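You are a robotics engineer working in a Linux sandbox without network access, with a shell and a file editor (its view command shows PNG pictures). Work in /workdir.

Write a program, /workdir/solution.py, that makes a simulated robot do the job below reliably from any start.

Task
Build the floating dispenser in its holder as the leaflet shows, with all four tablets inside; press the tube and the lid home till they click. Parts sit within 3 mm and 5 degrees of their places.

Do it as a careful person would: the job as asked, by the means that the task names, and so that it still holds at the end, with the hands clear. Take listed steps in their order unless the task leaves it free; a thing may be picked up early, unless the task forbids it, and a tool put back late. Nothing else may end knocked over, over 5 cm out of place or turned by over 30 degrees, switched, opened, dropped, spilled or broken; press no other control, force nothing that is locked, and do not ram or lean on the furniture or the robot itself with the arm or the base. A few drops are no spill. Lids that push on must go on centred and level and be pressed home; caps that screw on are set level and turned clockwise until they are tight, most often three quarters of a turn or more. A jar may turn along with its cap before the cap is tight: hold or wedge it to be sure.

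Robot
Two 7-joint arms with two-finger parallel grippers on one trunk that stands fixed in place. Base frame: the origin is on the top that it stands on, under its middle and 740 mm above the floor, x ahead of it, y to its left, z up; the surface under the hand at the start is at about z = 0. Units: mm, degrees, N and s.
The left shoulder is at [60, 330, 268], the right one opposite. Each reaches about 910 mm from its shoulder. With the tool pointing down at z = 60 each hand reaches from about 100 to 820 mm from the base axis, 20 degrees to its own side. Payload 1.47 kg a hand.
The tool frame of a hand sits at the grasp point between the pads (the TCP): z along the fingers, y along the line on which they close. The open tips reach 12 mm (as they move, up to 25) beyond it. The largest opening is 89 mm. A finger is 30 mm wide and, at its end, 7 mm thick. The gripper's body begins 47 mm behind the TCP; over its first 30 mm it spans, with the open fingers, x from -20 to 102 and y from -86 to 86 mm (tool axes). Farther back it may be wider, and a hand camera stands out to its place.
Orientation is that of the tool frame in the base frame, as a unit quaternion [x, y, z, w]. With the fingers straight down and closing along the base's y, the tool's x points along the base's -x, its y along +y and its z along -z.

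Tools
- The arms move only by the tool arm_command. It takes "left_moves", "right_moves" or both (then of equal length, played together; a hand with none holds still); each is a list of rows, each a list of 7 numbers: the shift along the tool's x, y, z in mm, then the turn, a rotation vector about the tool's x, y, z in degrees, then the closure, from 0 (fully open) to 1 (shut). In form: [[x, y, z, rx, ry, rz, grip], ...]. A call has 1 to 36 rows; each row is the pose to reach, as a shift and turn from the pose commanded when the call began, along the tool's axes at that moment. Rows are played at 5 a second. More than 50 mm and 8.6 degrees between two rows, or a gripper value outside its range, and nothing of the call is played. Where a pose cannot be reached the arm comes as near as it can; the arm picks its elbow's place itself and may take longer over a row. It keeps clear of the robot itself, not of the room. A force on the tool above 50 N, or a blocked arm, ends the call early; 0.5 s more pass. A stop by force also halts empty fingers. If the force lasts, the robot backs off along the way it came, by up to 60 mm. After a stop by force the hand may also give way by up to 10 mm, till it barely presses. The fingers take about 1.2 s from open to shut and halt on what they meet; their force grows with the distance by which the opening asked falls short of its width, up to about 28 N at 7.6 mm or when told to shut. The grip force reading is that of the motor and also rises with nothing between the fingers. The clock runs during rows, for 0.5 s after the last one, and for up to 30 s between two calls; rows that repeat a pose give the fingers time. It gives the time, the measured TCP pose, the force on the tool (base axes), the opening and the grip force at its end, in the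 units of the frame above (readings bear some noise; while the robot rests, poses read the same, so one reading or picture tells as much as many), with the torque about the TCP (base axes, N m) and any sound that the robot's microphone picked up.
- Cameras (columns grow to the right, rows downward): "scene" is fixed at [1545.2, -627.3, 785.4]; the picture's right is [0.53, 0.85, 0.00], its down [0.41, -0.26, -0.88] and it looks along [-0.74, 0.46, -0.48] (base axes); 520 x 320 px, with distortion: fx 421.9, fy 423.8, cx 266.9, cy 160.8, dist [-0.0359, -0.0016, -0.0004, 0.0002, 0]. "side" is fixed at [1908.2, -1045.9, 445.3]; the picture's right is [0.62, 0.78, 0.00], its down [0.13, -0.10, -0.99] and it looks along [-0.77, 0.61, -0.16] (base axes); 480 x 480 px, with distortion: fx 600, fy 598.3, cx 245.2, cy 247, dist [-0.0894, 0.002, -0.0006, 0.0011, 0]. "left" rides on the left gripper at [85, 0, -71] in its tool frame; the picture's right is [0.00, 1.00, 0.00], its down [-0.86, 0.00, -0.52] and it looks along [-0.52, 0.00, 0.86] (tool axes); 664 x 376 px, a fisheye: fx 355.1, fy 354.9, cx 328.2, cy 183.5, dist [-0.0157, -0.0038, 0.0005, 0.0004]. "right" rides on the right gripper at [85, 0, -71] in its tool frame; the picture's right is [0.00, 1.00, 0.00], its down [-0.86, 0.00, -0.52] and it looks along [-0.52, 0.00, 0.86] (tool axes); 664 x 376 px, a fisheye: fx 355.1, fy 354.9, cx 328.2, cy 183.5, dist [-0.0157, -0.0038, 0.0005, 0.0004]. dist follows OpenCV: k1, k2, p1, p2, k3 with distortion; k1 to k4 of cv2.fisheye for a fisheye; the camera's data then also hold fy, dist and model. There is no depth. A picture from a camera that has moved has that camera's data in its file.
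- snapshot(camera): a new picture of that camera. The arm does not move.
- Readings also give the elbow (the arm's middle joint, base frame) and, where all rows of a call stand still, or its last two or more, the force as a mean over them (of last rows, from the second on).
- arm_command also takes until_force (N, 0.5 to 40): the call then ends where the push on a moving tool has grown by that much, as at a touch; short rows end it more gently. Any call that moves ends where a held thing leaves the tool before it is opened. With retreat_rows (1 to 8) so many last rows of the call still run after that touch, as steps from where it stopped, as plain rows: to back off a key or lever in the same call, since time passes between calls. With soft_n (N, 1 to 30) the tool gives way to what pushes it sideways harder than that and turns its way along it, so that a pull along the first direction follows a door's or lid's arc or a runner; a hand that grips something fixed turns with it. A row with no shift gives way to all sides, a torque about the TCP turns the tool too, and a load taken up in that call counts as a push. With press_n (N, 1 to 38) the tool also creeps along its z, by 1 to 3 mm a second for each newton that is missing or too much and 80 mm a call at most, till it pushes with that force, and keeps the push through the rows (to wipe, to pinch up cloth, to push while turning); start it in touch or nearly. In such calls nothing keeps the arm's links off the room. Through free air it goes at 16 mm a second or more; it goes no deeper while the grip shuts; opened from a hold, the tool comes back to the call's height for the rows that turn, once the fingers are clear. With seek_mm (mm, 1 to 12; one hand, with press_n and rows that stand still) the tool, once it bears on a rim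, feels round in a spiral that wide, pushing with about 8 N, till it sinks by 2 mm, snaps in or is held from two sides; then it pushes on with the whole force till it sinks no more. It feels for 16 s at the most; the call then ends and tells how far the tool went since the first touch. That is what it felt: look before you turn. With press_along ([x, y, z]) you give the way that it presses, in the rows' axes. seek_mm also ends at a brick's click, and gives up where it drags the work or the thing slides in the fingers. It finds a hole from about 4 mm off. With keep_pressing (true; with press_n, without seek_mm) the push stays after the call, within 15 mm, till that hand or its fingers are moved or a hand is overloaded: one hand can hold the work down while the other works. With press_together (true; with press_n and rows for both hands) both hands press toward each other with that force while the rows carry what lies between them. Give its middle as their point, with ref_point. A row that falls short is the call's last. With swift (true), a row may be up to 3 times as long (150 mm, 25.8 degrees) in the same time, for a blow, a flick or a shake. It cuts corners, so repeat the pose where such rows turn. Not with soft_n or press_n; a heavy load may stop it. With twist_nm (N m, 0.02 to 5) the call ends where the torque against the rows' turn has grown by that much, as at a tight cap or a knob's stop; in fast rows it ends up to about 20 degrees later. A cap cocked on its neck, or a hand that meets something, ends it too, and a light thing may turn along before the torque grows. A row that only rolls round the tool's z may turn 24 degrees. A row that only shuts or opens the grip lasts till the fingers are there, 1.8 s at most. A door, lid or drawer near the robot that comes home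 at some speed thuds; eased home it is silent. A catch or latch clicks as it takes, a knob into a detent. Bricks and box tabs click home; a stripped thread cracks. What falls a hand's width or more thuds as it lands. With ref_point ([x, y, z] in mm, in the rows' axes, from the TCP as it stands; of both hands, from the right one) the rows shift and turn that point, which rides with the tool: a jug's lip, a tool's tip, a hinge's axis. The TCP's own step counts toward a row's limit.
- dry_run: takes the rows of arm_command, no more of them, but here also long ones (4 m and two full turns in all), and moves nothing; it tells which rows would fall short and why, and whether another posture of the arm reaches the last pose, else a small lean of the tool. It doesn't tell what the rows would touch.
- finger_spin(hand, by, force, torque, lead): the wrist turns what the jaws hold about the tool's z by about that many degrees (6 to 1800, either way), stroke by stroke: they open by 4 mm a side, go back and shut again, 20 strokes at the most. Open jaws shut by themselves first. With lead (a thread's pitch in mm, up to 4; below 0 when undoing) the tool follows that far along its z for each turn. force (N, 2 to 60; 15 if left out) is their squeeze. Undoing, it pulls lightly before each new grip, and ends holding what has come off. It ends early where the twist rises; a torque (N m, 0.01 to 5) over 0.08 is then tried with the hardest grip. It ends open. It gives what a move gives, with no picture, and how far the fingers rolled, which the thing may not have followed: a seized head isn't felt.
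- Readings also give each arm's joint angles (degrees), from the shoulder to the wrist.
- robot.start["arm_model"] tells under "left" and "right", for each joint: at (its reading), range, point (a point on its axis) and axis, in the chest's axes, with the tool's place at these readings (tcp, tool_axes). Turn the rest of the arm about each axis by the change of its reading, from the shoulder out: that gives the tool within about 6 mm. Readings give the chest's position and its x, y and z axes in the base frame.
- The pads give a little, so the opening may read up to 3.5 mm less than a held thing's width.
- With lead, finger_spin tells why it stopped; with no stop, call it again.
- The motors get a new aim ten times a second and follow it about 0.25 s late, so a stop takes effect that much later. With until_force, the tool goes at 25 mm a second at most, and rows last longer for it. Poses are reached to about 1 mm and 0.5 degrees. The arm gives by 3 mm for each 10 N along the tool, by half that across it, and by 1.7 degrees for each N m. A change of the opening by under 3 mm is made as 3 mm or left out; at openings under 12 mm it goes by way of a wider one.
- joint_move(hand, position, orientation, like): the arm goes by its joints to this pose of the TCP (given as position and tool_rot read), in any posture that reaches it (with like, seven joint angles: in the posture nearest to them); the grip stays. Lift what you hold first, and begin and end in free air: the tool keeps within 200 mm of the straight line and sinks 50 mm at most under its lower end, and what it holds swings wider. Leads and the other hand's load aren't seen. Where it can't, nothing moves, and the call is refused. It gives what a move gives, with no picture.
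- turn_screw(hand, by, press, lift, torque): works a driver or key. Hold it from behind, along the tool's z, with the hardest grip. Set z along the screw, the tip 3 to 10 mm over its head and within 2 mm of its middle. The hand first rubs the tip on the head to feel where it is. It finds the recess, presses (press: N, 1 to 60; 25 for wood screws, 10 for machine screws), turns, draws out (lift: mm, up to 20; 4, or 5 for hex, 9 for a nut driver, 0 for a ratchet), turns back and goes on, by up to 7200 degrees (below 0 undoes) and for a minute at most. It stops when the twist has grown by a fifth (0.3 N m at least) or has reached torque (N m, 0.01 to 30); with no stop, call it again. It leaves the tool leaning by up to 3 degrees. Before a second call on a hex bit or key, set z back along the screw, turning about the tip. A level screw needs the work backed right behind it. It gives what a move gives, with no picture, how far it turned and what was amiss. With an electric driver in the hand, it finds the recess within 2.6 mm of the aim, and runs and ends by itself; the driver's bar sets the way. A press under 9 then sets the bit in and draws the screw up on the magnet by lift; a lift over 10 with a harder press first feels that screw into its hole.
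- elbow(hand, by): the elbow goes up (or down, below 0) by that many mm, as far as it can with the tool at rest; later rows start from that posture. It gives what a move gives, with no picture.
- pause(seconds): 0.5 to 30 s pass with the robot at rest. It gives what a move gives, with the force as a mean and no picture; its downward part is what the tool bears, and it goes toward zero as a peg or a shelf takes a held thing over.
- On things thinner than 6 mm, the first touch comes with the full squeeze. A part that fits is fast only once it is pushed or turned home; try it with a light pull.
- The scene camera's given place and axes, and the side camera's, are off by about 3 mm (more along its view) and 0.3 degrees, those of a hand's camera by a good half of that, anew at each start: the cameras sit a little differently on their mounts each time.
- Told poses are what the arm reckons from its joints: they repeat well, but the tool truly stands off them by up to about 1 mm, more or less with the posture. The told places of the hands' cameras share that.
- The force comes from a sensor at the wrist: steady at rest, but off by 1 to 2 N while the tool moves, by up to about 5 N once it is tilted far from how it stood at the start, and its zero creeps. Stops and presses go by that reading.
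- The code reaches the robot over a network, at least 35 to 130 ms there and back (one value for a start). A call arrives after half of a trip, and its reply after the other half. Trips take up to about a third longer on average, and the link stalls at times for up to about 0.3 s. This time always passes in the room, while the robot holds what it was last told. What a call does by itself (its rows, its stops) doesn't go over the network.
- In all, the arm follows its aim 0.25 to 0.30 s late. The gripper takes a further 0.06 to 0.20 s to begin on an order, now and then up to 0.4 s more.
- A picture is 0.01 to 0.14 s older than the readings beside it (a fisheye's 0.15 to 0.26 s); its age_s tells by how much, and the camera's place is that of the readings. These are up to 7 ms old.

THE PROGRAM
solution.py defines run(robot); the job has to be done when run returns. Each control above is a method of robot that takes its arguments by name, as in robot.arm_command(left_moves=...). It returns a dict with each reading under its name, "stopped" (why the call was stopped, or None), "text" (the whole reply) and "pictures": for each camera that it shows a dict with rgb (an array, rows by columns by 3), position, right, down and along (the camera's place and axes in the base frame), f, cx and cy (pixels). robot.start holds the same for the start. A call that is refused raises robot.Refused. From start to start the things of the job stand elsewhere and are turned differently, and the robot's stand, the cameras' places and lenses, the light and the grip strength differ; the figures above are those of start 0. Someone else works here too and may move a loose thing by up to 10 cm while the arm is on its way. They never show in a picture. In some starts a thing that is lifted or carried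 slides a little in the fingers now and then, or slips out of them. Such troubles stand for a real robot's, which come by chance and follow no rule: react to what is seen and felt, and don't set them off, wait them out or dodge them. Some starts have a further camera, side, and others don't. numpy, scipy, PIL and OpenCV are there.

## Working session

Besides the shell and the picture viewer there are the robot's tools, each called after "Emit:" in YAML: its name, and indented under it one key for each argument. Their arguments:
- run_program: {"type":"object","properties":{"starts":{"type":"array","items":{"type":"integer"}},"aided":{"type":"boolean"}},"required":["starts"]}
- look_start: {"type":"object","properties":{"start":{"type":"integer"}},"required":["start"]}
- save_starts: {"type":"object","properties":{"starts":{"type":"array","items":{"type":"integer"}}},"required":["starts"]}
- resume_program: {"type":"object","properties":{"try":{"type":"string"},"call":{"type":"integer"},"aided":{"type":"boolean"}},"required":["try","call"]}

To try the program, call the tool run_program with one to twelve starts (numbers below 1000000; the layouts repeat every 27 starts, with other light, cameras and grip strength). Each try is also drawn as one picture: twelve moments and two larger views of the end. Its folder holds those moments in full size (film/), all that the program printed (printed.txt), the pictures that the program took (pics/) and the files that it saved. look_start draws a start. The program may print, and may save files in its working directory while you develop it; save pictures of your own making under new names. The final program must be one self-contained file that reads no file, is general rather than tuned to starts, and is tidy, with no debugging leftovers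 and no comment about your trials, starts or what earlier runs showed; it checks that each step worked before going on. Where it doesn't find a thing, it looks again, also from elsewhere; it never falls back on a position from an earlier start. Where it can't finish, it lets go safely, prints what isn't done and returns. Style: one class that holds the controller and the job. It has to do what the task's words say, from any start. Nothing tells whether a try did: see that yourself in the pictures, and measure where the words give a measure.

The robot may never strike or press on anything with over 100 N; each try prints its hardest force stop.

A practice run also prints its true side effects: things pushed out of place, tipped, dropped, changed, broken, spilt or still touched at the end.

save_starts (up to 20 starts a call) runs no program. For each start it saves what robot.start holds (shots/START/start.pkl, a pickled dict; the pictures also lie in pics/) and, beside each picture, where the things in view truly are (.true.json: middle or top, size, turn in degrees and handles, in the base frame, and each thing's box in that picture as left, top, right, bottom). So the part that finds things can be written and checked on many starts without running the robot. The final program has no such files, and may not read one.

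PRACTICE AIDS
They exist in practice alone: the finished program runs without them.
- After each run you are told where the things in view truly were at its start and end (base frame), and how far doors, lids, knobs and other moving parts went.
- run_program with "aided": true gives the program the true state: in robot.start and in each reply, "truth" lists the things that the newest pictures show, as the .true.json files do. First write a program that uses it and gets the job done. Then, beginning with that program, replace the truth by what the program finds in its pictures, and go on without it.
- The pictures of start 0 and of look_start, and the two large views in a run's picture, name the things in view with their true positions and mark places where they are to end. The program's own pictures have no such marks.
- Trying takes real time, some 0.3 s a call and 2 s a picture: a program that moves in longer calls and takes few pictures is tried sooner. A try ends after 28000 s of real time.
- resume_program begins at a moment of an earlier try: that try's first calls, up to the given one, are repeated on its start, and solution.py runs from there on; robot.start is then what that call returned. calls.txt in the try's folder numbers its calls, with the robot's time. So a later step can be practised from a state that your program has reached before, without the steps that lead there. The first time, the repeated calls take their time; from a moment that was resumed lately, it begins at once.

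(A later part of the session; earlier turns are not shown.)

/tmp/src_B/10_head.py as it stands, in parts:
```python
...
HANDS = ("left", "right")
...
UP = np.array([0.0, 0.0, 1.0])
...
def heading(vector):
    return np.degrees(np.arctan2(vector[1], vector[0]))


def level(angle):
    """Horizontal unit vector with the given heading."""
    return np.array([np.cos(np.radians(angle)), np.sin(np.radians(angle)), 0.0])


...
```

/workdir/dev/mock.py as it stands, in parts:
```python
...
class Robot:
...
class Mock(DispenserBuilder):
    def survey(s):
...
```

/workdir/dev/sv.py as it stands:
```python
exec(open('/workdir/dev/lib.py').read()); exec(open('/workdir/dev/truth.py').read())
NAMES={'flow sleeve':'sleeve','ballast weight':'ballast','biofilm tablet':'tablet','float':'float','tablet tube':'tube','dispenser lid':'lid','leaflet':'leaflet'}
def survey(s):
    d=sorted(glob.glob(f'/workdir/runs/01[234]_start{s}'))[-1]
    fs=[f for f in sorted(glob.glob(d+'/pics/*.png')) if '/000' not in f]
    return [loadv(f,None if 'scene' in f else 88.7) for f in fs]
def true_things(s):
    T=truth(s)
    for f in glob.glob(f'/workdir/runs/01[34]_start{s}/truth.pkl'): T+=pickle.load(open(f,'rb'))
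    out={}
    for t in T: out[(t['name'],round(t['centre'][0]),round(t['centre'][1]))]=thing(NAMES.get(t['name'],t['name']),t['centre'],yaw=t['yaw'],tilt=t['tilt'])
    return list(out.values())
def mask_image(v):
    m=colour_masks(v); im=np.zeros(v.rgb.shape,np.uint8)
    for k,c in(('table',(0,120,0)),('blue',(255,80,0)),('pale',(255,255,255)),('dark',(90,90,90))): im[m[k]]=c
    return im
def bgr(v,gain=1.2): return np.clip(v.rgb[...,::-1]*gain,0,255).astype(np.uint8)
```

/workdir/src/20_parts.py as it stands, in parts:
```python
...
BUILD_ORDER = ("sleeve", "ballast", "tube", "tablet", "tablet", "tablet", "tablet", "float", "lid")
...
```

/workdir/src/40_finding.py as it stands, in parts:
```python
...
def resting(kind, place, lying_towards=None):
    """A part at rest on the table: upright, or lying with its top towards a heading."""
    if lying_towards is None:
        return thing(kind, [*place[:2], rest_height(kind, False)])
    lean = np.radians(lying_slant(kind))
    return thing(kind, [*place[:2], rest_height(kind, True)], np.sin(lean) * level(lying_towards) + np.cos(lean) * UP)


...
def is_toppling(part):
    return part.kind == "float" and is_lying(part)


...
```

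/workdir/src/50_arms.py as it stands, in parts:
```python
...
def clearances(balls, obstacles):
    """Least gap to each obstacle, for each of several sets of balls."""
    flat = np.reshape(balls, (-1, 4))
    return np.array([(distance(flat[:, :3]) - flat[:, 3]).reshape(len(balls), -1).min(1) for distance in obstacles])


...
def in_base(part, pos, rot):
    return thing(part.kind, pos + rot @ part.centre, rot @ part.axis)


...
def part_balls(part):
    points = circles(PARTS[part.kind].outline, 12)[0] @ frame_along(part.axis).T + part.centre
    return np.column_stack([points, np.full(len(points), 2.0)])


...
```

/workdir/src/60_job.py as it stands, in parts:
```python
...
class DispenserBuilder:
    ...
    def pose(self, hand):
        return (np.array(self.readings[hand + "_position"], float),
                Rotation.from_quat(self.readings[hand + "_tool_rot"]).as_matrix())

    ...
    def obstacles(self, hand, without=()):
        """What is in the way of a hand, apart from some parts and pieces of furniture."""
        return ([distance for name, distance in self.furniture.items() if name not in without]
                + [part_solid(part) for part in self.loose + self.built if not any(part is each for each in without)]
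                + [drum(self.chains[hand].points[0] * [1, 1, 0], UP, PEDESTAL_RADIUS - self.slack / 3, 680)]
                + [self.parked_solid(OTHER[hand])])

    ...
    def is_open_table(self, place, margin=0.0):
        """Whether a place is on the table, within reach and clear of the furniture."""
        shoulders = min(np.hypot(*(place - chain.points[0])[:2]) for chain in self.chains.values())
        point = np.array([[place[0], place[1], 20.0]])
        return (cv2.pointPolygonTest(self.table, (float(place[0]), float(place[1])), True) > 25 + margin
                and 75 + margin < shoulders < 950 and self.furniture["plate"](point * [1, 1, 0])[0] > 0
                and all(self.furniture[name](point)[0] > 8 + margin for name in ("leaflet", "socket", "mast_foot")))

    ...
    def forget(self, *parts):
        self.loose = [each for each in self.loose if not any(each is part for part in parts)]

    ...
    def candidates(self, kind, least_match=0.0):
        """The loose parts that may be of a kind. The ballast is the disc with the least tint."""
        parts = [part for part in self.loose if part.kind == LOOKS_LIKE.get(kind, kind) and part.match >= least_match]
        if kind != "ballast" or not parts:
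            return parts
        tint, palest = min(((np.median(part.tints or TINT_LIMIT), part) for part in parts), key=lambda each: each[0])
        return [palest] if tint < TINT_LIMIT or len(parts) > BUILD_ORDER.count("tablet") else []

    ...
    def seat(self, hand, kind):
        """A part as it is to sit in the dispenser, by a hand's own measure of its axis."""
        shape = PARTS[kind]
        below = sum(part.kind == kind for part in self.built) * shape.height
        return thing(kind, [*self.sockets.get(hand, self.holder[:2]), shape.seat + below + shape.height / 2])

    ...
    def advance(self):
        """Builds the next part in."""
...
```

```bash
cd /workdir && cat dev/mock.py dev/mock4.py dev/flip.py
```

```text
# offline planner check: kinematics + true places, no vision
import os; os.chdir('/tmp')
exec(open('/workdir/dev/sv.py').read())
ROOMS=pickle.load(open('/workdir/dev/rooms.pkl','rb'))
class Robot:
    class Refused(Exception): pass
    def __init__(s,n):
        s.start=start(n%27); s.st=dict(s.start); s.ch={h:arm_chain(s.start['arm_model'][h],s.start) for h in HANDS}; s.rows=0; s.calls=0; s.jm=0
    def reply(s,h,pos,rot,q):
        s.st=dict(s.st); s.st.update({h+'_position':pos.tolist(),h+'_tool_rot':Rotation.from_matrix(rot).as_quat().tolist(),h+'_joint angles':q.tolist(),'stopped':None,'text':''}); s.calls+=1; return s.st
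    def arm_command(s,**k):
        h='left' if 'left_moves' in k else 'right'; p=np.array(s.st[h+'_position']); R=Rotation.from_quat(s.st[h+'_tool_rot']).as_matrix(); q=np.array(s.st[h+'_joint angles'],float); last=np.zeros(7)
        for r in np.array(k[h+'_moves']):
            assert np.linalg.norm(r[:3]-last[:3])<=50 and np.linalg.norm(turn_between(turn(last[3:6]),turn(r[3:6])))<=8.6,(r,last)
            last=r; P,Q=p+R@r[:3],R@turn(r[3:6]); q2=follow(s.ch[h],q,P,Q)
            if q2 is None: print('   UNREACH',h,P,q)
            else: q=q2
            s.st['clock']+=.2
        s.st['clock']+=.6; s.st[h+'_gripper_width']=89*(1-r[6]) if r[6]<1 else s.w
        st=s.reply(h,P,Q,q)
        if 'press_n' in k: st['text']='heard: snap'
        return st
    def joint_move(s,hand,position,orientation,like):
        s.jm+=1; s.st['clock']+=2
        return s.reply(hand,np.array(position),Rotation.from_quat(orientation).as_matrix(),np.array(like))
class Mock(DispenserBuilder):
    def survey(s):
        H,L,W=ROOMS[s.n]; s.holder=H; s.furniture=furniture(H,L,W)
        f=f'/tmp/table{s.n}.npy'
        if not os.path.exists(f): np.save(f,cv2.convexHull(GROUND[ground_maps(survey(s.n)[:4])['table']>0].astype(np.float32)))
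        s.table=np.load(f)
        for h in HANDS:
            p,R=np.array([250,190*SIDE[h],375.]),attitude(0,-31); s.joint_move(h,p,R,natural_posture(s.chains[h],h,p,R))
        for t in true_things(s.n):
            if t.kind in PARTS and all(np.linalg.norm(t.centre-o.centre)>15 for o in s.loose):
                p=resting(LOOKS_LIKE.get(t.kind,t.kind),t.centre,t.yaw+180 if t.kind=='tube' else None); p.tints=[float(t.kind=='tablet')]; p.match=1; s.loose.append(p)
        for h in HANDS: s.choose_parking(h)
        for h in HANDS: s.park(h)
    def rearrangement(s,part):
        s.gone=[part]; return super().rearrangement(part)
    def look(s,h): return "view"
    def locate(s,h,part): return part
    def measure_held(s,h): return True
    def search(s,k): assert s.candidates(k),k
    def take(s,h,part,rot,lowest,kind):
        s.robot.w=PARTS[kind].width-.5; y,t=yaw_and_tilt(rot); s.tr.append(f'{kind[:3]}{h[0].upper()}'+(f'{t:+.0f}' if abs(t)>1 else '')); super().take(h,part,rot,lowest,kind)
    def feel(s,h,pos,force,rot=None):
        if force==6: return super().feel(h,pos,force)
        super().feel(h,pos+UP*(12 if force==4 else 6),force); return True
    def route(s,hand,pos,rot):
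        r=super().route(hand,pos,rot)
        if r is None and traceback.extract_stack()[-2].name=='travel':
            chain,angles=s.chains[hand],s.angles(hand); b,e=polar(chain,hand,*s.pose(hand)),polar(chain,hand,pos,rot)
            print(' FAIL',hand,s.held and s.held.kind,b.round(),e.round(),angles.round(),natural_posture(chain,hand,pos,rot).round(),[f.name for f in traceback.extract_stack()][-4:-2])
        return r
import traceback
def fit_holder_and_mount(v,h): return h,np.zeros(6)
def fit_edges(v,p,*a): return thing(p.kind,p.centre,p.axis,support=1)
def is_seated(v,p): return True
def lies_flat(v,p): return True
def stack_height(v,p): return 0
def tints(v,p): return []
Mock.pics=0; Mock.debug=lambda s,*a:None; Mock.note=lambda s,t:print(t) if "setback" in t else None
if __name__=='__main__':
  for n in [int(a) for a in sys.argv[1:]] or range(1,28):
    r=Robot(n); m=Mock(r); m.n=n; m.tr=[]; t=time.time()
    try: m.run()
    except AssertionError as e: print('ASSERT',e,[(p.kind,p.centre.round()) for p in m.gone])
    print(n,f'{time.time()-t:.0f}s clock {r.st["clock"]:.0f} calls {r.calls} jm {r.jm}',*m.tr,flush=True)
# the next part has fallen somewhere, in any attitude; can the planner build it in?
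__name__='x'; exec(open('/workdir/dev/mock.py').read())
def case(seed,dry=False):
    rng=np.random.default_rng(seed); n=seed%27 or 27; r=Robot(n); m=Mock(r); m.n=n; m.tr=[]; m.survey(); m.calibrated=set(HANDS); m.sockets={h:m.holder[:2] for h in HANDS}
    idx=rng.choice([0,0,2,2,2,2,4,8]); kind=BUILD_ORDER[idx]
    for k in BUILD_ORDER[:idx]:
        c=m.candidates(k); p=c[rng.integers(len(c))]; m.forget(p); m.built.append(m.seat('left',k))
    c=m.candidates(kind); p=c[rng.integers(len(c))]
    if kind=='tablet': m.loose=[x for x in m.loose if x is p or x.kind!='tablet']
    inv=rng.random()<{'sleeve':.25,'tube':.1,'tablet':0,'lid':.8}[kind]
    for _ in range(200):
        s=rng.random(); q=resting(p.kind,p.centre*(1-s)+s*np.array([*m.holder[:2],0])+rng.uniform(0,150)*level(rng.uniform(0,360)),None if inv else rng.uniform(0,360))
        if inv: q.axis=-UP
        if m.is_open_table(q.centre,5) and clearances([part_balls(q)],m.obstacles('left',[p])+m.obstacles('right',[p])).min()>3 and all(np.linalg.norm((q.centre-o.centre)[:2])>PARTS[o.kind].radius+PARTS[q.kind].radius+10 for o in m.loose if o is not p) and np.linalg.norm(q.centre[:2]-m.holder[:2])>80: break
    p.centre,p.axis=q.centre,q.axis; S=[c.points[0] for c in m.chains.values()]
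    desc=f'{seed} L{n} {kind} {p.centre[:2].round()} '+('inv' if inv else f'h{heading(p.axis):.0f}')+f' r{[round(np.hypot(*(p.centre-s)[:2])) for s in S]} d{np.linalg.norm(p.centre[:2]-m.holder[:2]):.0f} gap{clearances([part_balls(q)],m.obstacles("left",[p])).min():.0f}'
    if dry: return m,p
    m.note=lambda t:None; why=[]
    for attempt in range(7):
        try: m.advance(); break
        except Setback as e: why.append(str(e)[-22:]); m.setbacks+=1; m.slack=min(m.slack+10*isinstance(e,Cramped),30)
        except AssertionError: why.append('LOST'); break
    else: why.append('LOST')
    if why: print(desc,*m.tr,len(why),why[-2:],flush=True)
if 'run' in sys.argv:
    for seed in range(int(sys.argv[2]),int(sys.argv[3])): case(seed)


class Flipper(DispenserBuilder):
    def turn_to(self, kind, goals):
        part = self.candidates(kind)[0]
        for goal in goals:
            part = self.study(part) or part
            if goal == 180 and slant(part.axis) > 45 and hasattr(self, "true_axis") and part.axis @ self.true_axis < 0:
                part.axis = other_way_round(part)
            for _, hand, rot in islice(self.shifting_grasps(part, goal), 8):
                held = in_tool(part, grasp_position(part, rot, PARTS[part.kind].lowest), rot)
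                if self.resting_place(hand, held, goal, part):
                    break
            else:
                raise Setback("no flip")
            self.shift(part, kind, hand, rot, goal)
            part = self.loose[-1]
            self.true_axis = part.axis.copy()
            self.debug("flipped", kind, goal, part.centre, part.axis)
            if PHOTOS:
                self.photos(part)
        return part

    def photos(self, part):
        rng = np.random.default_rng(1)
        for k in range(PHOTOS):
            yaws = [(y + 120 * k) % 360 for y in (0, 15, 30, 45)]
            for hand, pos, rot in self.viewpoints(part.centre, (170, 250, 350)[k % 3], (0, 15, -15), 22, [self.active], yaws):
                self.opening[hand] = FULL_OPENING
                self.travel(hand, pos, rot)
                self.look(hand)
                self.debug("photo", part.kind, part.centre, part.axis, self.pics)
                break

    def locate(self, hand, part):
        seen = super().locate(hand, part)
        if seen is not None and self.flipping and seen.axis @ part.axis < -0.9:
            seen.axis = other_way_round(seen)
        return seen

    def survey(self):
        super().survey()
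        self.flipping = True
        for kind, goals in FLIPS:
            try:
                self.turn_to(kind, goals)
            except Setback as e:
                print("flip failed", kind, e)
                self.setbacks = 1
                self.recover()
                self.setbacks = 0
        self.flipping = False
        for part in self.loose:
            if part.kind != "tube" or not is_lying(part):
                part.pointing = np.zeros(3)
        if PHOTOS:
            raise Setback("photos done")
        self.loose = []


def run(robot):
    Flipper(robot).run()
```

```bash
cd /workdir && cat > dev/mock5.py <<'EOF'
# the float lies upside down somewhere; can the planner turn it over and build it in?
__name__='x'; exec(open('/workdir/dev/mock.py').read())
class M5(Mock):
    def put_down(s,hand,goal):
        s.tr.append(f'>{goal:.0f}'); super().put_down(hand,goal)
    def release(s,hand,room):
        part=in_base(s.held,*s.pose(hand)); super().release(hand,room)
        if is_toppling(part):
            p=resting('float',part.centre-58*level(heading(part.axis))); p.match=1; p.tints=[]; s.fallen=p
    def search(s,k):
        if getattr(s,'fallen',None): s.loose.append(s.fallen); s.fallen=None
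        assert s.candidates(k),k
def case(seed):
    rng=np.random.default_rng(seed); n=seed%27 or 27; r=Robot(n); m=M5(r); m.n=n; m.tr=[]; m.survey(); m.calibrated=set(HANDS); m.sockets={h:m.holder[:2] for h in HANDS}
    for k in BUILD_ORDER[:7]:
        c=m.candidates(k); p=c[rng.integers(len(c))]; m.forget(p); m.built.append(m.seat('left',k))
    p=m.candidates('float')[0]
    for _ in range(500):
        s=rng.random()**.5; q=resting(p.kind,p.centre*(1-s)+s*np.array([*m.holder[:2],0])+rng.uniform(0,220)*level(rng.uniform(0,360))); q.axis=-UP
        if m.is_open_table(q.centre,5) and clearances([part_balls(q)],m.obstacles('left',[p])+m.obstacles('right',[p])).min()>0 and np.linalg.norm(q.centre[:2]-m.holder[:2])>105: break
    p.centre,p.axis=q.centre,q.axis; S=[c.points[0] for c in m.chains.values()]
    desc=f'{seed} L{n} {p.centre[:2].round()} r{[round(np.hypot(*(p.centre-s)[:2])) for s in S]} d{np.linalg.norm(p.centre[:2]-m.holder[:2]):.0f} gap{clearances([part_balls(q)],m.obstacles("left",[p])).min():.0f}'
    m.note=lambda t:None; why=[]; t=time.time()
    for attempt in range(7):
        try: m.advance(); break
        except Setback as e: why.append(str(e)[-22:]); m.setbacks+=1; m.slack=min(m.slack+10*isinstance(e,Cramped),30)
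        except AssertionError: why.append('LOST'); break
    else: why.append('LOST')
    if why or len(m.tr)>3: print(desc,*m.tr,len(why),why[-2:],f'{time.time()-t:.0f}s',flush=True)
if 'run' in sys.argv:
    for seed in range(int(sys.argv[2]),int(sys.argv[3])): case(seed)
EOF
(timeout 550 python dev/mock5.py run 0 54 > /tmp/o0.txt 2>&1 & timeout 550 python dev/mock5.py run 54 108 > /tmp/o1.txt 2>&1; wait); cat /tmp/o0.txt /tmp/o1.txt | cut -c1-200
```

```text
1 L1 [369. 324.] r[309, 724] d376 gap161 lidL >0 floL+20 >74 floL 0 [] 3s
2 L2 [227.  71.] r[308, 435] d130 gap8 lidR+14 >0 floR+20 >74 floL 0 [] 3s
4 L4 [442. 328.] r[382, 761] d325 gap66 lidL-14 >0 floL+20 >74 floL 0 [] 2s
6 L6 [428.  -9.] r[501, 488] d171 gap25 lidL-14 >0 floL+20 >74 floL 0 [] 2s
9 L9 [ 483. -147.] r[638, 461] d169 gap21 lidL-28 >0 floL+20 >74 floL 0 [] 3s
10 L10 [359. -49.] r[483, 410] d131 gap8 lidR-42 >0 floR+20 >74 floR 0 [] 3s
11 L11 [236.   8.] r[367, 381] d140 gap9 lidR-42 >0 floR+20 >74 floR 0 [] 3s
24 L24 [509.  88.] r[510, 613] d263 gap36 lidL-14 >0 floL+20 >74 floL 0 [] 5s
28 L1 [299. 181.] r[282, 564] d233 gap80 lidL >0 floL+20 >74 floR 0 [] 3s
29 L2 [366.  96.] r[385, 524] d172 gap30 lidR+14 >0 floR+20 >74 floL 0 [] 3s
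31 L4 [459. 312.] r[400, 756] d320 gap50 lidL-14 >0 floL+20 >74 floL 0 [] 2s
33 L6 [186. -44.] r[395, 312] d179 gap28 lidL-28 >0 floL+20 >74 floL 0 [] 21s
36 L9 [409.  98.] r[419, 552] d220 gap61 lidL-28 >0 floL+20 >74 floL 0 [] 2s
37 L10 [212. 257.] r[168, 606] d411 gap21 lidR-42 >0 floR+20 >74 floR 0 [] 2s
38 L11 [ 478. -114.] r[610, 470] d153 gap6 lidR+28 >0 floR+20 >74 floR 0 [] 3s
45 L18 [107. -73.] r[406, 261] d175 gap7 lidR >0 floR+20 >74 floR 0 [] 3s
51 L24 [375.  32.] r[434, 479] d141 gap10 lidL-14 >0 floL+20 >74 floL 0 [] 7s
55 L1 [381. 108.] r[391, 543] d166 gap33 lidL >0 floL+20 >74 floL 0 [] 3s
56 L2 [123. -90.] r[425, 248] d157 gap5 floL+20 >74 >0 >74 lidL+14 >0 floL 2 [' to put the float down', ' to put the float down'] 46s
58 L4 [415. 171.] r[388, 614] d185 gap17 lidL-14 >0 floL+20 >74 floL 0 [] 2s
60 L6 [503. -28.] r[570, 536] d212 gap55 lidL-14 >0 floL+20 >74 floL 0 [] 2s
63 L9 [378. 163.] r[359, 587] d284 gap17 lidL-28 >0 floL+20 >74 floL 0 [] 2s
64 L10 [321.  64.] r[372, 473] d219 gap89 lidR-42 >0 floR+20 >74 floR 0 [] 3s
65 L11 [437.  -6.] r[505, 497] d146 gap10 lidR+28 >0 floR+20 >74 floR 0 [] 3s
78 L24 [219. 134.] r[253, 490] d257 gap79 lidL-14 >0 >0 floL+20 >74 floR 1 ['om to put the lid down'] 38s
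82 L1 [251. 223.] r[219, 585] d284 gap71 lidL >0 floL+20 >74 floR 0 [] 3s
83 L2 [275.  83.] r[328, 466] d133 gap10 lidR+14 >0 floR+20 >74 floR 0 [] 3s
85 L4 [423.  78.] r[442, 547] d151 gap23 lidL-14 >0 floL+20 >74 floL 0 [] 2s
87 L6 [258. 116.] r[292, 488] d275 gap109 lidL-14 >0 >0 >0 floL+20 >74 floL 2 ['om to put the lid down', 'om to put the lid down'] 93s
   UNREACH left [423.32 -41.52  75.14] [  28.54   32.16   -3.83  137.12  124.42   81.49 -169.93]
   UNREACH left [422.28 -35.63  75.56] [  28.54   32.16   -3.83  137.12  124.42   81.49 -169.93]
   UNREACH left [421.24 -29.73  75.98] [  28.54   32.16   -3.83  137.12  124.42   81.49 -169.93]
   UNREACH left [421.24 -29.73  75.98] [  28.54   32.16   -3.83  137.12  124.42   81.49 -169.93]
90 L9 [470. -57.] r[563, 492] d131 gap10 lidL-28 >0 floL+20 >74 floL 0 [] 2s
91 L10 [321. 101.] r[347, 504] d255 gap126 lidR-42 >0 floR+20 >74 floR 0 [] 3s
92 L11 [465.  35.] r[501, 545] d194 gap20 lidR+28 >0 floR+20 >74 floR 0 [] 3s
99 L18 [ 131. -155.] r[490, 189] d159 gap24 lidR >0 floL+20 >74 floR 0 [] 3s
105 L24 [290. 217.] r[257, 593] d319 gap109 lidL-14 >0 floL+20 >74 floL 0 [] 7s
```

```bash
cd /workdir && ls && wc -l src/*.py
```

```text
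dev
log.txt
pics
pics.txt
runs
shots
solution.py
src
start0
    85 src/10_head.py
   149 src/20_parts.py
   192 src/30_vision.py
   480 src/40_finding.py
   252 src/50_arms.py
  1027 src/60_job.py
  2185 total
```

```bash
cd /workdir && cat src/10_head.py src/20_parts.py src/30_vision.py
```

```text
"""Builds the floating dispenser in its holder, in the leaflet's order: flow sleeve, ballast
weight, tablet tube (pressed home), four tablets, float, lid (pressed home).

Units are mm, degrees and N; positions are in the robot's base frame unless told otherwise.
"""
from itertools import islice
from types import SimpleNamespace

import cv2
import numpy as np
from scipy import ndimage
from scipy.optimize import least_squares
from scipy.spatial.transform import Rotation

# ------------------------------------------------------------------------------------------
# The robot
# ------------------------------------------------------------------------------------------
HANDS = ("left", "right")
SIDE = {"left": 1, "right": -1}
OTHER = {"left": "right", "right": "left"}
UP = np.array([0.0, 0.0, 1.0])
TOOL_DOWN = np.diag([-1.0, 1.0, -1.0])
FULL_OPENING = 89.0
CAMERA_PLACE = np.array([85.0, 0.0, -71.0])
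CAMERA_PITCH = 31.1
ROW_SHIFT, ROW_TURN, CALL_ROWS = 42.0, 8.0, 21
STRAIGHTEST_ELBOW = 42.0
PEDESTAL_RADIUS = 78.0
# Places (for the left hand; mirrored for the right) and tilts from which the table is first looked over.
SURVEY_POSES = (((400, 170, 410), 0), ((250, 190, 375), -31), ((480, 200, 410), 20), ((400, 240, 470), -10))


def turn(vector):
    """Rotation matrix of a rotation vector in degrees."""
    return Rotation.from_rotvec(vector, degrees=True).as_matrix()


def turn_between(first, second):
    """Rotation vector, in the base frame, that takes one orientation to another."""
    return Rotation.from_matrix(second @ first.T).as_rotvec(degrees=True)


def unit(vector):
    return vector / (np.linalg.norm(vector, axis=-1, keepdims=True) + 1e-12)


def wrap(angle):
    return (angle + 180.0) % 360.0 - 180.0


def heading(vector):
    return np.degrees(np.arctan2(vector[1], vector[0]))


def level(angle):
    """Horizontal unit vector with the given heading."""
    return np.array([np.cos(np.radians(angle)), np.sin(np.radians(angle)), 0.0])


def slant(axis):
    """Angle between a unit vector and the vertical."""
    return np.degrees(np.arccos(np.clip(axis[2], -1.0, 1.0)))


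def attitude(yaw, tilt=0.0):
    """Tool orientation whose camera faces `yaw` and whose fingers lean by `tilt` that way."""
    return turn([0, 0, yaw]) @ turn([0, -tilt, 0]) @ TOOL_DOWN


def yaw_and_tilt(rot):
    yaw = heading(rot[:, 1]) - 90.0
    return yaw, np.degrees(np.arctan2(rot[:, 2] @ level(yaw), -rot[2, 2]))


def frame_along(axis):
    """Any orientation whose z is the given axis."""
    first = unit(np.cross([0.0, 1.0, 0.0] if abs(axis[1]) < 0.9 else [1.0, 0.0, 0.0], axis))
    return np.column_stack([first, np.cross(axis, first), axis])


def tip_reach(opening):
    """How far the finger tips stand beyond the TCP; the fingers swing on 55 mm links."""
    return np.sqrt(55.0 ** 2 - (opening / 2 - 9.0) ** 2) - 30.0


# ------------------------------------------------------------------------------------------
# The parts
# ------------------------------------------------------------------------------------------
def round_part(colour, section, rims, walls, outline, core, underside=(), **more):
    """A body of revolution. `section` is its (radius, height) polygon, `rims` are the circles that show
    as edges, `underside` those that do only from below, `walls` its cylinders (radius, from, to); the circles
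    `outline` bound its patch of colour from outside and `core` from inside. Heights are kept from its middle."""
    section = np.array(section, float)
    radius, height = section.max(0)
    solid = np.zeros((int(height * 4) + 9, int(radius * 4) + 9), np.uint8)
    cv2.fillPoly(solid, [np.round(section * 4 + [0, 4]).astype(np.int32)], 1)
    solid = cv2.erode(solid, np.ones((5, 5), np.uint8))
    middle = np.array([0.0, height / 2])
    return SimpleNamespace(
        colour=colour, radius=radius, height=height, solid=solid, section=section - middle,
        rims=np.array(rims, float) - middle, outline=np.array(outline, float) - middle,
        core=np.array(core, float) - middle, underside=np.reshape(underside, (-1, 2)) - middle,
        walls=np.array(walls, float).reshape(-1, 3) - [0.0, height / 2, height / 2], **more)


# width: where it is gripped; grip: height of the finger tips over its foot for building it in;
# lowest: the same for shifting or turning it; seat: height of its foot in the finished dispenser.
PARTS = {
    "sleeve": round_part(
        "blue",
        [(0, 0), (25, 0), (26, 1), (26, 58), (23.5, 58), (23.5, 18), (18, 18), (18, 4), (0, 4)],
        rims=[(25.8, 58), (23.5, 58), (25.6, 0.6)], walls=[(26, 2, 56)],
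        outline=[(25.6, 0.5), (26, 58)], core=[(25.6, 0.5), (26, 58)],
        width=52.0, grip=36.0, lowest=25.0, seat=12.0),
    "ballast": round_part(
        "pale", [(0, 0), (15.5, 0), (17, 1.5), (17, 11.5), (15.5, 13), (0, 13)],
        rims=[(15.4, 13), (17, 1.5)], walls=[],
        outline=[(17, 2), (17, 12)], core=[(16, 0.5), (16, 12.5)],
        width=34.0, grip=4.5, lowest=3.0, seat=16.5),
    "tube": round_part(
        "pale",
        [(0, 0), (20.5, 0), (22.2, 2), (22.2, 69.5), (28, 69.5), (28, 73.5), (22.2, 73.5),
         (22.2, 125), (20.1, 125), (20.1, 3.5), (0, 3.5)],
        rims=[(20.7, 125), (28, 73.5), (28, 70), (22, 1.5)],
        walls=[(22.2, 4, 68), (22.2, 76, 123)],
        outline=[(21.5, 0.5), (28, 69.5), (28, 73.5), (22.2, 125)], core=[(21.5, 1), (22.2, 125)],
        width=44.4, grip=76.0, lowest=76.0, seat=30.5),
    "tablet": round_part(
        "pale", [(0, 0), (15.8, 0), (18, 2.3), (18, 13.7), (15.8, 16), (0, 16)],
        rims=[(16, 16), (18, 13.7), (18, 2.3), (16, 0)], walls=[(18, 4, 12)],
        outline=[(17.5, 4), (17.5, 15)], core=[(16.5, 0.5), (16.5, 15.5)],
        width=36.0, grip=7.0, lowest=3.0, seat=34.0),
    "float": round_part(
        "pale",
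        [(22.5, 1.6), (24.1, 0), (59, 0), (68.4, 9), (68.4, 14), (60, 19), (27.8, 25), (27.8, 38), (22.5, 38)],
        rims=[(27.7, 37.7), (22.5, 37.7), (67.6, 14)], underside=[(24.1, 0), (59.3, 0), (67.6, 9)], walls=[],
        outline=[(68, 14), (27.8, 38)], core=[(66, 15)],
        width=55.6, grip=27.0, lowest=26.5, seat=104.0),
    "lid": round_part(
        "blue", [(22.7, 0), (26.4, 0), (26.4, 16), (25.4, 17), (0, 17), (0, 13), (22.7, 13)],
        rims=[(26.2, 16.4), (26.2, 0.5), (22.7, 0)], walls=[(26.4, 4, 13)],
        outline=[(26.3, 0.5), (26.3, 16.4)], core=[(26.3, 0.5), (26.3, 16.4)],
        width=52.8, grip=5.0, lowest=3.0, seat=142.5),
}
# What shows from above once a part is built in: its edges, and a circle on its upper face.
TOP_RIMS = {"sleeve": [(25.8, 58), (23.5, 58)], "tube": [(22.2, 125), (20.1, 125)], "float": [(68.2, 14)],
            "lid": [(26.2, 16.4)]}
TOP_FACES = {"sleeve": (24.7, 58), "ballast": (9, 13), "tube": (21.1, 125), "float": (45, 21.8), "lid": (14, 17)}
BUILD_ORDER = ("sleeve", "ballast", "tube", "tablet", "tablet", "tablet", "tablet", "float", "lid")
LOOKS_LIKE = {"ballast": "tablet"}      # both are found as pale discs, then told apart by tint and width
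TINT_LIMIT, WIDEST_BALLAST = 0.33, 34.4
SURE_MATCH = 0.8                        # a find whose outline matches less than this may be no part at all
OPEN_END = {"sleeve": 1, "lid": -1}     # which way along its axis a cup is open
DROPPED_IN = ("ballast", "tablet")      # the fingers don't fit in beside these
# The lying tube rests on its flange and one end; the float, left so on its rim, settles upright.
LYING_SLANTS, TUBE_REST_HEIGHT = {"tube": 85.0, "float": 74.0}, 27.3

# Handling
PRESS_FORCES = {"tube": (16, 22, 28, 34), "lid": (12, 16, 20)}
PRESSING_OPENING = 35.0
TIPPING_OPENING, TIPPING_START, TIPPING_STROKE = 50.0, 16.5, 21.0   # for the ballast on its edge in the sleeve
PUSH_STROKE = 28.0                      # for a disc on its edge on the table
# An overturned float is taken by its bore and its rim: the tool's tilt, the opening, and its middle in the tool frame.
BRIM_TILT, BRIM_WIDTH, BRIM_HOLD = 20.0, 53.5, np.array([4.5, 41.8, 23.0])
TOPPLING_STROKE = 150.0                 # how far the hand draws back from under the float
FINGER_ROOM = 24.0                      # how much wider than a part the fingers open
LOOSE_TOP, LIFT = 60.0, 75.0            # the height that carried things keep above, and how far they are lifted
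MOST_SETBACKS, MOST_SLACK = 18, 30.0

# The holder, the leaflet's stand and the wall behind the table
PLATE_HALF, PLATE_TOP = 55.0, 12.0
BOLT_OFFSET, BOLT_RADIUS, BOLT_TOP = 42.9, 7.0, 14.5
SOCKET_RADIUS, SOCKET_TOP = 33.5, 34.0
LEAFLET_HALF, LEAFLET_DEPTH, LEAFLET_TOP, LEAFLET_LEAN = 210.0, 193.0, 265.0, 27.0
WALL_GAP = 10.0


def thing(kind, centre, axis=UP, **more):
    """A part at a place; its axis points from its foot to its top."""
    return SimpleNamespace(kind=kind, centre=np.array(centre, float), axis=np.array(axis, float), **more)


def seen_from_above(kind):
    """A part's shape with only those edges that show once it is built in."""
    shape = PARTS[kind]
    return SimpleNamespace(**{**vars(shape), "rims": np.array(TOP_RIMS[kind]) - [0.0, shape.height / 2], "walls": []})


def top_of(part):
    return part.centre[2] + PARTS[part.kind].height / 2


def foot_of(part):
    return part.centre[2] - PARTS[part.kind].height / 2


def circles(radii_and_heights, count):
    """Points and tangents on circles round the z axis."""
    angle = np.linspace(0, 2 * np.pi, count, endpoint=False)
    radius, height = np.asarray(radii_and_heights, float).T[:, :, None]
    points = np.stack([radius * np.cos(angle), radius * np.sin(angle), height + 0 * angle], -1)
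    tangents = np.broadcast_to(np.stack([-np.sin(angle), np.cos(angle), 0 * angle], -1), points.shape)
    return points.reshape(-1, 3), tangents.reshape(-1, 3)


def visible_edges(shape, centre, axis, eye):
    """Points and tangents on those edges of a part that can be seen from `eye`."""
    frame = frame_along(axis)
    eye = (eye - centre) @ frame
    rims = shape.rims if eye[2] > 0 else np.vstack([shape.rims, shape.underside])
    points, tangents = ([each] for each in circles(rims, 72))
    for radius, low, high in shape.walls:
        away = np.hypot(eye[0], eye[1])
        if away > 1.2 * radius:
            heights = np.arange(low, high, 2.5)
            for side in (-1, 1):
                foot = radius * level(heading(eye) + side * np.degrees(np.arccos(radius / away)))
                points.append(foot + heights[:, None] * UP)
                tangents.append(np.tile(UP, (len(heights), 1)))
    points, tangents = np.vstack(points), np.vstack(tangents)
    steps = np.arange(0.5, np.hypot(2 * shape.radius, shape.height), 1.0)
    sight = points[:, None] + unit(eye - points)[:, None] * steps[:, None]
    rows = np.clip((sight[..., 2] + shape.height / 2) * 4 + 4.5, 0, shape.solid.shape[0] - 1)
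    columns = np.minimum(np.hypot(sight[..., 0], sight[..., 1]) * 4 + 0.5, shape.solid.shape[1] - 1)
    seen = ~shape.solid[rows.astype(int), columns.astype(int)].any(1)
    return points[seen] @ frame.T + centre, tangents[seen] @ frame.T


def bolt_places(holder):
    """The four bolt heads of a holder given as (x, y, yaw)."""
    return np.array([[holder[0], holder[1], BOLT_TOP] + np.sqrt(2) * BOLT_OFFSET * level(holder[2] + angle)
                     for angle in (45, 135, 225, 315)])


# ------------------------------------------------------------------------------------------
# Cameras
# ------------------------------------------------------------------------------------------
LEAST_GREEN = 0.17   # keeps the wall from being taken for the table where little of the table shows


def make_view(picture, opening=None):
    """A picture with its camera. For a hand camera, `opening` is that of the fingers."""
    left, _, right = np.linalg.svd(np.array([picture["right"], picture["down"], picture["along"]], float))
    view = SimpleNamespace(
        rgb=np.asarray(picture["rgb"])[..., :3].astype(np.float32), pos=np.array(picture["position"], float),
        rot=left @ right, focal=np.array([picture["f"], picture.get("fy", picture["f"])], float),
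        middle=np.array([picture["cx"], picture["cy"]], float), fisheye=picture.get("model") == "fisheye",
        dist=np.array(picture.get("dist", [0.0] * 5), float), opening=opening, masks=None)
    view.smooth = cv2.GaussianBlur(view.rgb, (0, 0), 0.7)
    if opening is not None:
        sin, cos = np.sin(np.radians(CAMERA_PITCH)), np.cos(np.radians(CAMERA_PITCH))
        view.tool_rot = view.rot.T @ np.array([[0, 1, 0], [-cos, 0, -sin], [-sin, 0, cos]])
        view.tool_pos = view.pos - view.tool_rot @ CAMERA_PLACE
    return view


def remounted(view, mount):
    """The view with its camera shifted and turned by `mount` (six numbers, camera axes)."""
    return SimpleNamespace(**{**vars(view), "pos": view.pos + mount[:3] @ view.rot, "rot": turn(mount[3:]) @ view.rot})


def distortion(view, value):
    square, k = value * value, view.dist
    if view.fisheye:
        return 1 + square * (k[0] + square * (k[1] + square * (k[2] + square * k[3])))
    return 1 + square * (k[0] + square * k[1])


def project(view, points):
    """Pixels of points; those far off the camera's axis land well outside the picture."""
    local = (np.asarray(points, float) - view.pos) @ view.rot.T
    across = np.hypot(local[..., 0], local[..., 1]) + 1e-9
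    angle = np.arctan2(across, local[..., 2])
    spread = np.minimum(angle, 1.5) if view.fisheye else np.tan(np.minimum(angle, 1.0))
    return local[..., :2] * (spread * distortion(view, spread) / across)[..., None] * view.focal + view.middle


def sight_lines(view, pixels):
    offset = (np.asarray(pixels, float) - view.middle) / view.focal
    radius = np.hypot(offset[..., 0], offset[..., 1]) + 1e-9
    spread = radius
    for _ in range(5):
        spread = radius / distortion(view, spread)
    angle = spread if view.fisheye else np.arctan(spread)
    return np.concatenate([offset * (np.sin(angle) / radius)[..., None], np.cos(angle)[..., None]], -1) @ view.rot


def at_height(view, pixels, height):
    """Where the sight lines of pixels meet a level plane."""
    lines = sight_lines(view, pixels)
    return view.pos + lines * ((height - view.pos[2]) / np.minimum(lines[..., 2], -1e-3))[..., None]


def in_picture(view, pixels, margin=0.0):
    size = np.array(view.rgb.shape[1::-1]) - 1
    return ((pixels >= margin) & (pixels <= size - margin)).all(-1)


def sample(image, pixels):
    """Values of an image at a two-dimensional array of pixels."""
    pixels = pixels.astype(np.float32)
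    return cv2.remap(image, pixels[..., 0], pixels[..., 1], cv2.INTER_LINEAR)


def finger_boxes(opening):
    """The fingers and their links as boxes (low corner, high corner) in the tool frame."""
    tip, half = tip_reach(opening), opening / 2
    one = [((-15, half, tip - 20), (15, half + 7, tip)),
           ((-15, half, tip - 52), (15, half + 14, tip - 18)),
           ((-15, half + 2, tip - 75), (15, half + 30, tip - 40))]
    return np.array(one + [((low[0], -high[1], low[2]), (high[0], -low[1], high[2])) for low, high in one], float)


def behind_fingers(view, points, margin=0.0):
    """Which points the fingers hide from the hand's camera."""
    if view.opening is None:
        return np.zeros(len(points), bool)
    eye = (view.pos - view.tool_pos) @ view.tool_rot
    lines = (points - view.pos) @ view.tool_rot + 1e-9
    boxes = finger_boxes(view.opening) + np.array([-margin, margin])[:, None]
    cuts = (boxes[:, :, None, :] - eye) / lines
    enter, leave = cuts.min(1).max(-1), cuts.max(1).min(-1)
    return ((enter < leave) & (enter > 0) & (enter < 1)).any(0)


def colour_masks(view):
    """Sorts the pixels into table, blue, pale and dark by how they differ from the table's green."""
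    if view.masks is None:
        logs = np.log(cv2.GaussianBlur(view.rgb, (0, 0), 1.3) + 4)
        green = 2 * logs[..., 1] - logs[..., 0] - logs[..., 2]
        blue = logs[..., 2] - logs[..., 1]
        light = np.log(view.smooth.mean(-1) + 4)
        usable = (blue < 0.05) & (light > 3.5)
        likely = usable & (green > np.clip(LEAST_GREEN, *np.percentile(green[usable], [85, 98]) - 0.1))
        strength = np.median(green[likely])
        green, blue, light = green - strength, blue - np.median(blue[likely]), light - np.median(light[likely])
        cold = logs[..., 2] - logs[..., 0]
        is_blue = ((blue > 0.33) & (cold > 0.3)) | ((blue > 0.22) & (cold > 0.45))
        is_table = (green > -0.4 * strength) & (light < 0.38) & ~is_blue
        rest = ~is_table & ~is_blue
        free = np.ones(light.shape, bool)
        if view.opening is not None:
            grid = np.stack(np.meshgrid(np.arange(0, light.shape[1], 4), np.arange(0, light.shape[0], 4)), -1)
            hidden = behind_fingers(view, view.pos + 500 * sight_lines(view, grid).reshape(-1, 3), 0.8)
            free = ~np.kron(hidden.reshape(grid.shape[:2]), np.ones((4, 4), bool))[:light.shape[0], :light.shape[1]]
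        view.masks = dict(table=is_table & free, blue=is_blue & free, pale=rest & (light > -0.05) & free,
                          dark=rest & (light <= -0.05) & free, free=free, green=1 + green / strength, light=light)
    return view.masks


# ------------------------------------------------------------------------------------------
# Measuring a part by its edges
# ------------------------------------------------------------------------------------------
def moved(part, twist):
    """The part shifted and turned about its middle by six numbers."""
    return thing(part.kind, part.centre + twist[:3], turn(twist[3:]) @ part.axis)


def edge_profiles(view, part, shape, twists, reach):
    """Edge strength across each visible edge of a part, and how far each twist shifts that edge."""
    points, tangents = visible_edges(shape, part.centre, part.axis, view.pos)
    pixels = project(view, points)
    keep = in_picture(view, pixels, 3) & ~behind_fingers(view, points, 0.3)
    points, tangents, pixels = points[keep], tangents[keep], pixels[keep]
    offsets = np.arange(-reach, reach + 0.01, 0.5)
    if not len(points):
        return np.zeros((0, len(offsets))), np.zeros((0, len(twists)))
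    along = unit(project(view, points + 0.1 * tangents) - pixels)
    normal = along[:, ::-1] * [1, -1]
    line = pixels[:, None] + normal[:, None] * offsets[:, None]
    colours = sum(sample(view.smooth, line + step * along[:, None]) for step in (-1.5, 0, 1.5)) / 3
    strength = np.linalg.norm(np.gradient(colours, 0.5, axis=1), axis=-1) * in_picture(view, line, 1)
    motions = twists[:, None, :3] + np.cross(np.radians(twists[:, None, 3:]), points - part.centre)
    shifts = ((project(view, points + 0.01 * motions) - pixels) * normal).sum(-1).T / 0.01
    return ndimage.gaussian_filter1d(strength, 0.8, axis=1), shifts


def fit_edges(views, part, twists, search=0, shape=None):
    """Fits a part's pose to the edges in some views. Each row of `twists` is one way in which it
    may be off, scaled to the expected size of that error; the first `search` of them are tried on
    a grid before the fine fit. The result's `support` is the share that was found of its `edges` in sight."""
    shape, twists = shape or PARTS[part.kind], np.array(twists, float)
    amounts = np.zeros(len(twists))

    def profiles(reach):
        found = [edge_profiles(view, moved(part, amounts @ twists), shape, twists, reach) for view in views]
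        return np.vstack([each[0] for each in found]), np.vstack([each[1] for each in found])

    for span in (2.0, 0.6) if search else ():
        strength, shifts = profiles(30)
        strength = ndimage.gaussian_filter1d(strength / (strength + 8), span, axis=1)
        grid = np.stack(np.meshgrid(*[np.linspace(-span, span, 21 if search > 2 else 41)] * search), -1)
        grid = grid.reshape(-1, search)
        columns = np.clip(np.round(grid @ shifts[:, :search].T * 2).astype(int) + 60, 0, 120)
        amounts[:search] += grid[strength[np.arange(len(strength)), columns].sum(1).argmax()]
    support = 0.0
    for reach in (3.0, 2.0, 2.0, 2.0):
        strength, shifts = profiles(reach)
        if len(strength) < 12:
            break
        rows, peak = np.arange(len(strength)), strength.argmax(1)
        inner = np.clip(peak, 1, strength.shape[1] - 2)
        before, top, after = (strength[rows, inner + step] for step in (-1, 0, 1))
        offset = (inner + np.clip((before - after) / (2 * (before - 2 * top + after) - 1e-6), -1, 1)) / 2 - reach
        weight = (peak == inner) * np.clip((top - 1.5) / 5, 0, 1)
        step = np.zeros(len(twists))
        for _ in range(4):
            error = offset - shifts @ step
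            robust = weight / (1 + (error / 0.6) ** 2) ** 2 if step.any() else weight
            step = np.linalg.solve((shifts.T * robust) @ shifts + np.eye(len(twists)),
                                   (shifts.T * robust) @ offset - amounts)
        amounts += step
        support = np.mean((weight > 0.2) & (abs(offset - shifts @ step) < 1.0))
    result = moved(part, amounts @ twists)
    result.support, result.edges = support, len(strength)
    return result


def twists_along(rot, *errors):
    """Rows for fit_edges from pairs (index of the shift or turn along the axes `rot`, its size)."""
    rows = np.zeros((len(errors), 6))
    for row, (index, size) in zip(rows, errors):
        row[index // 3 * 3:index // 3 * 3 + 3] = size * rot[:, index % 3]
    return rows
```

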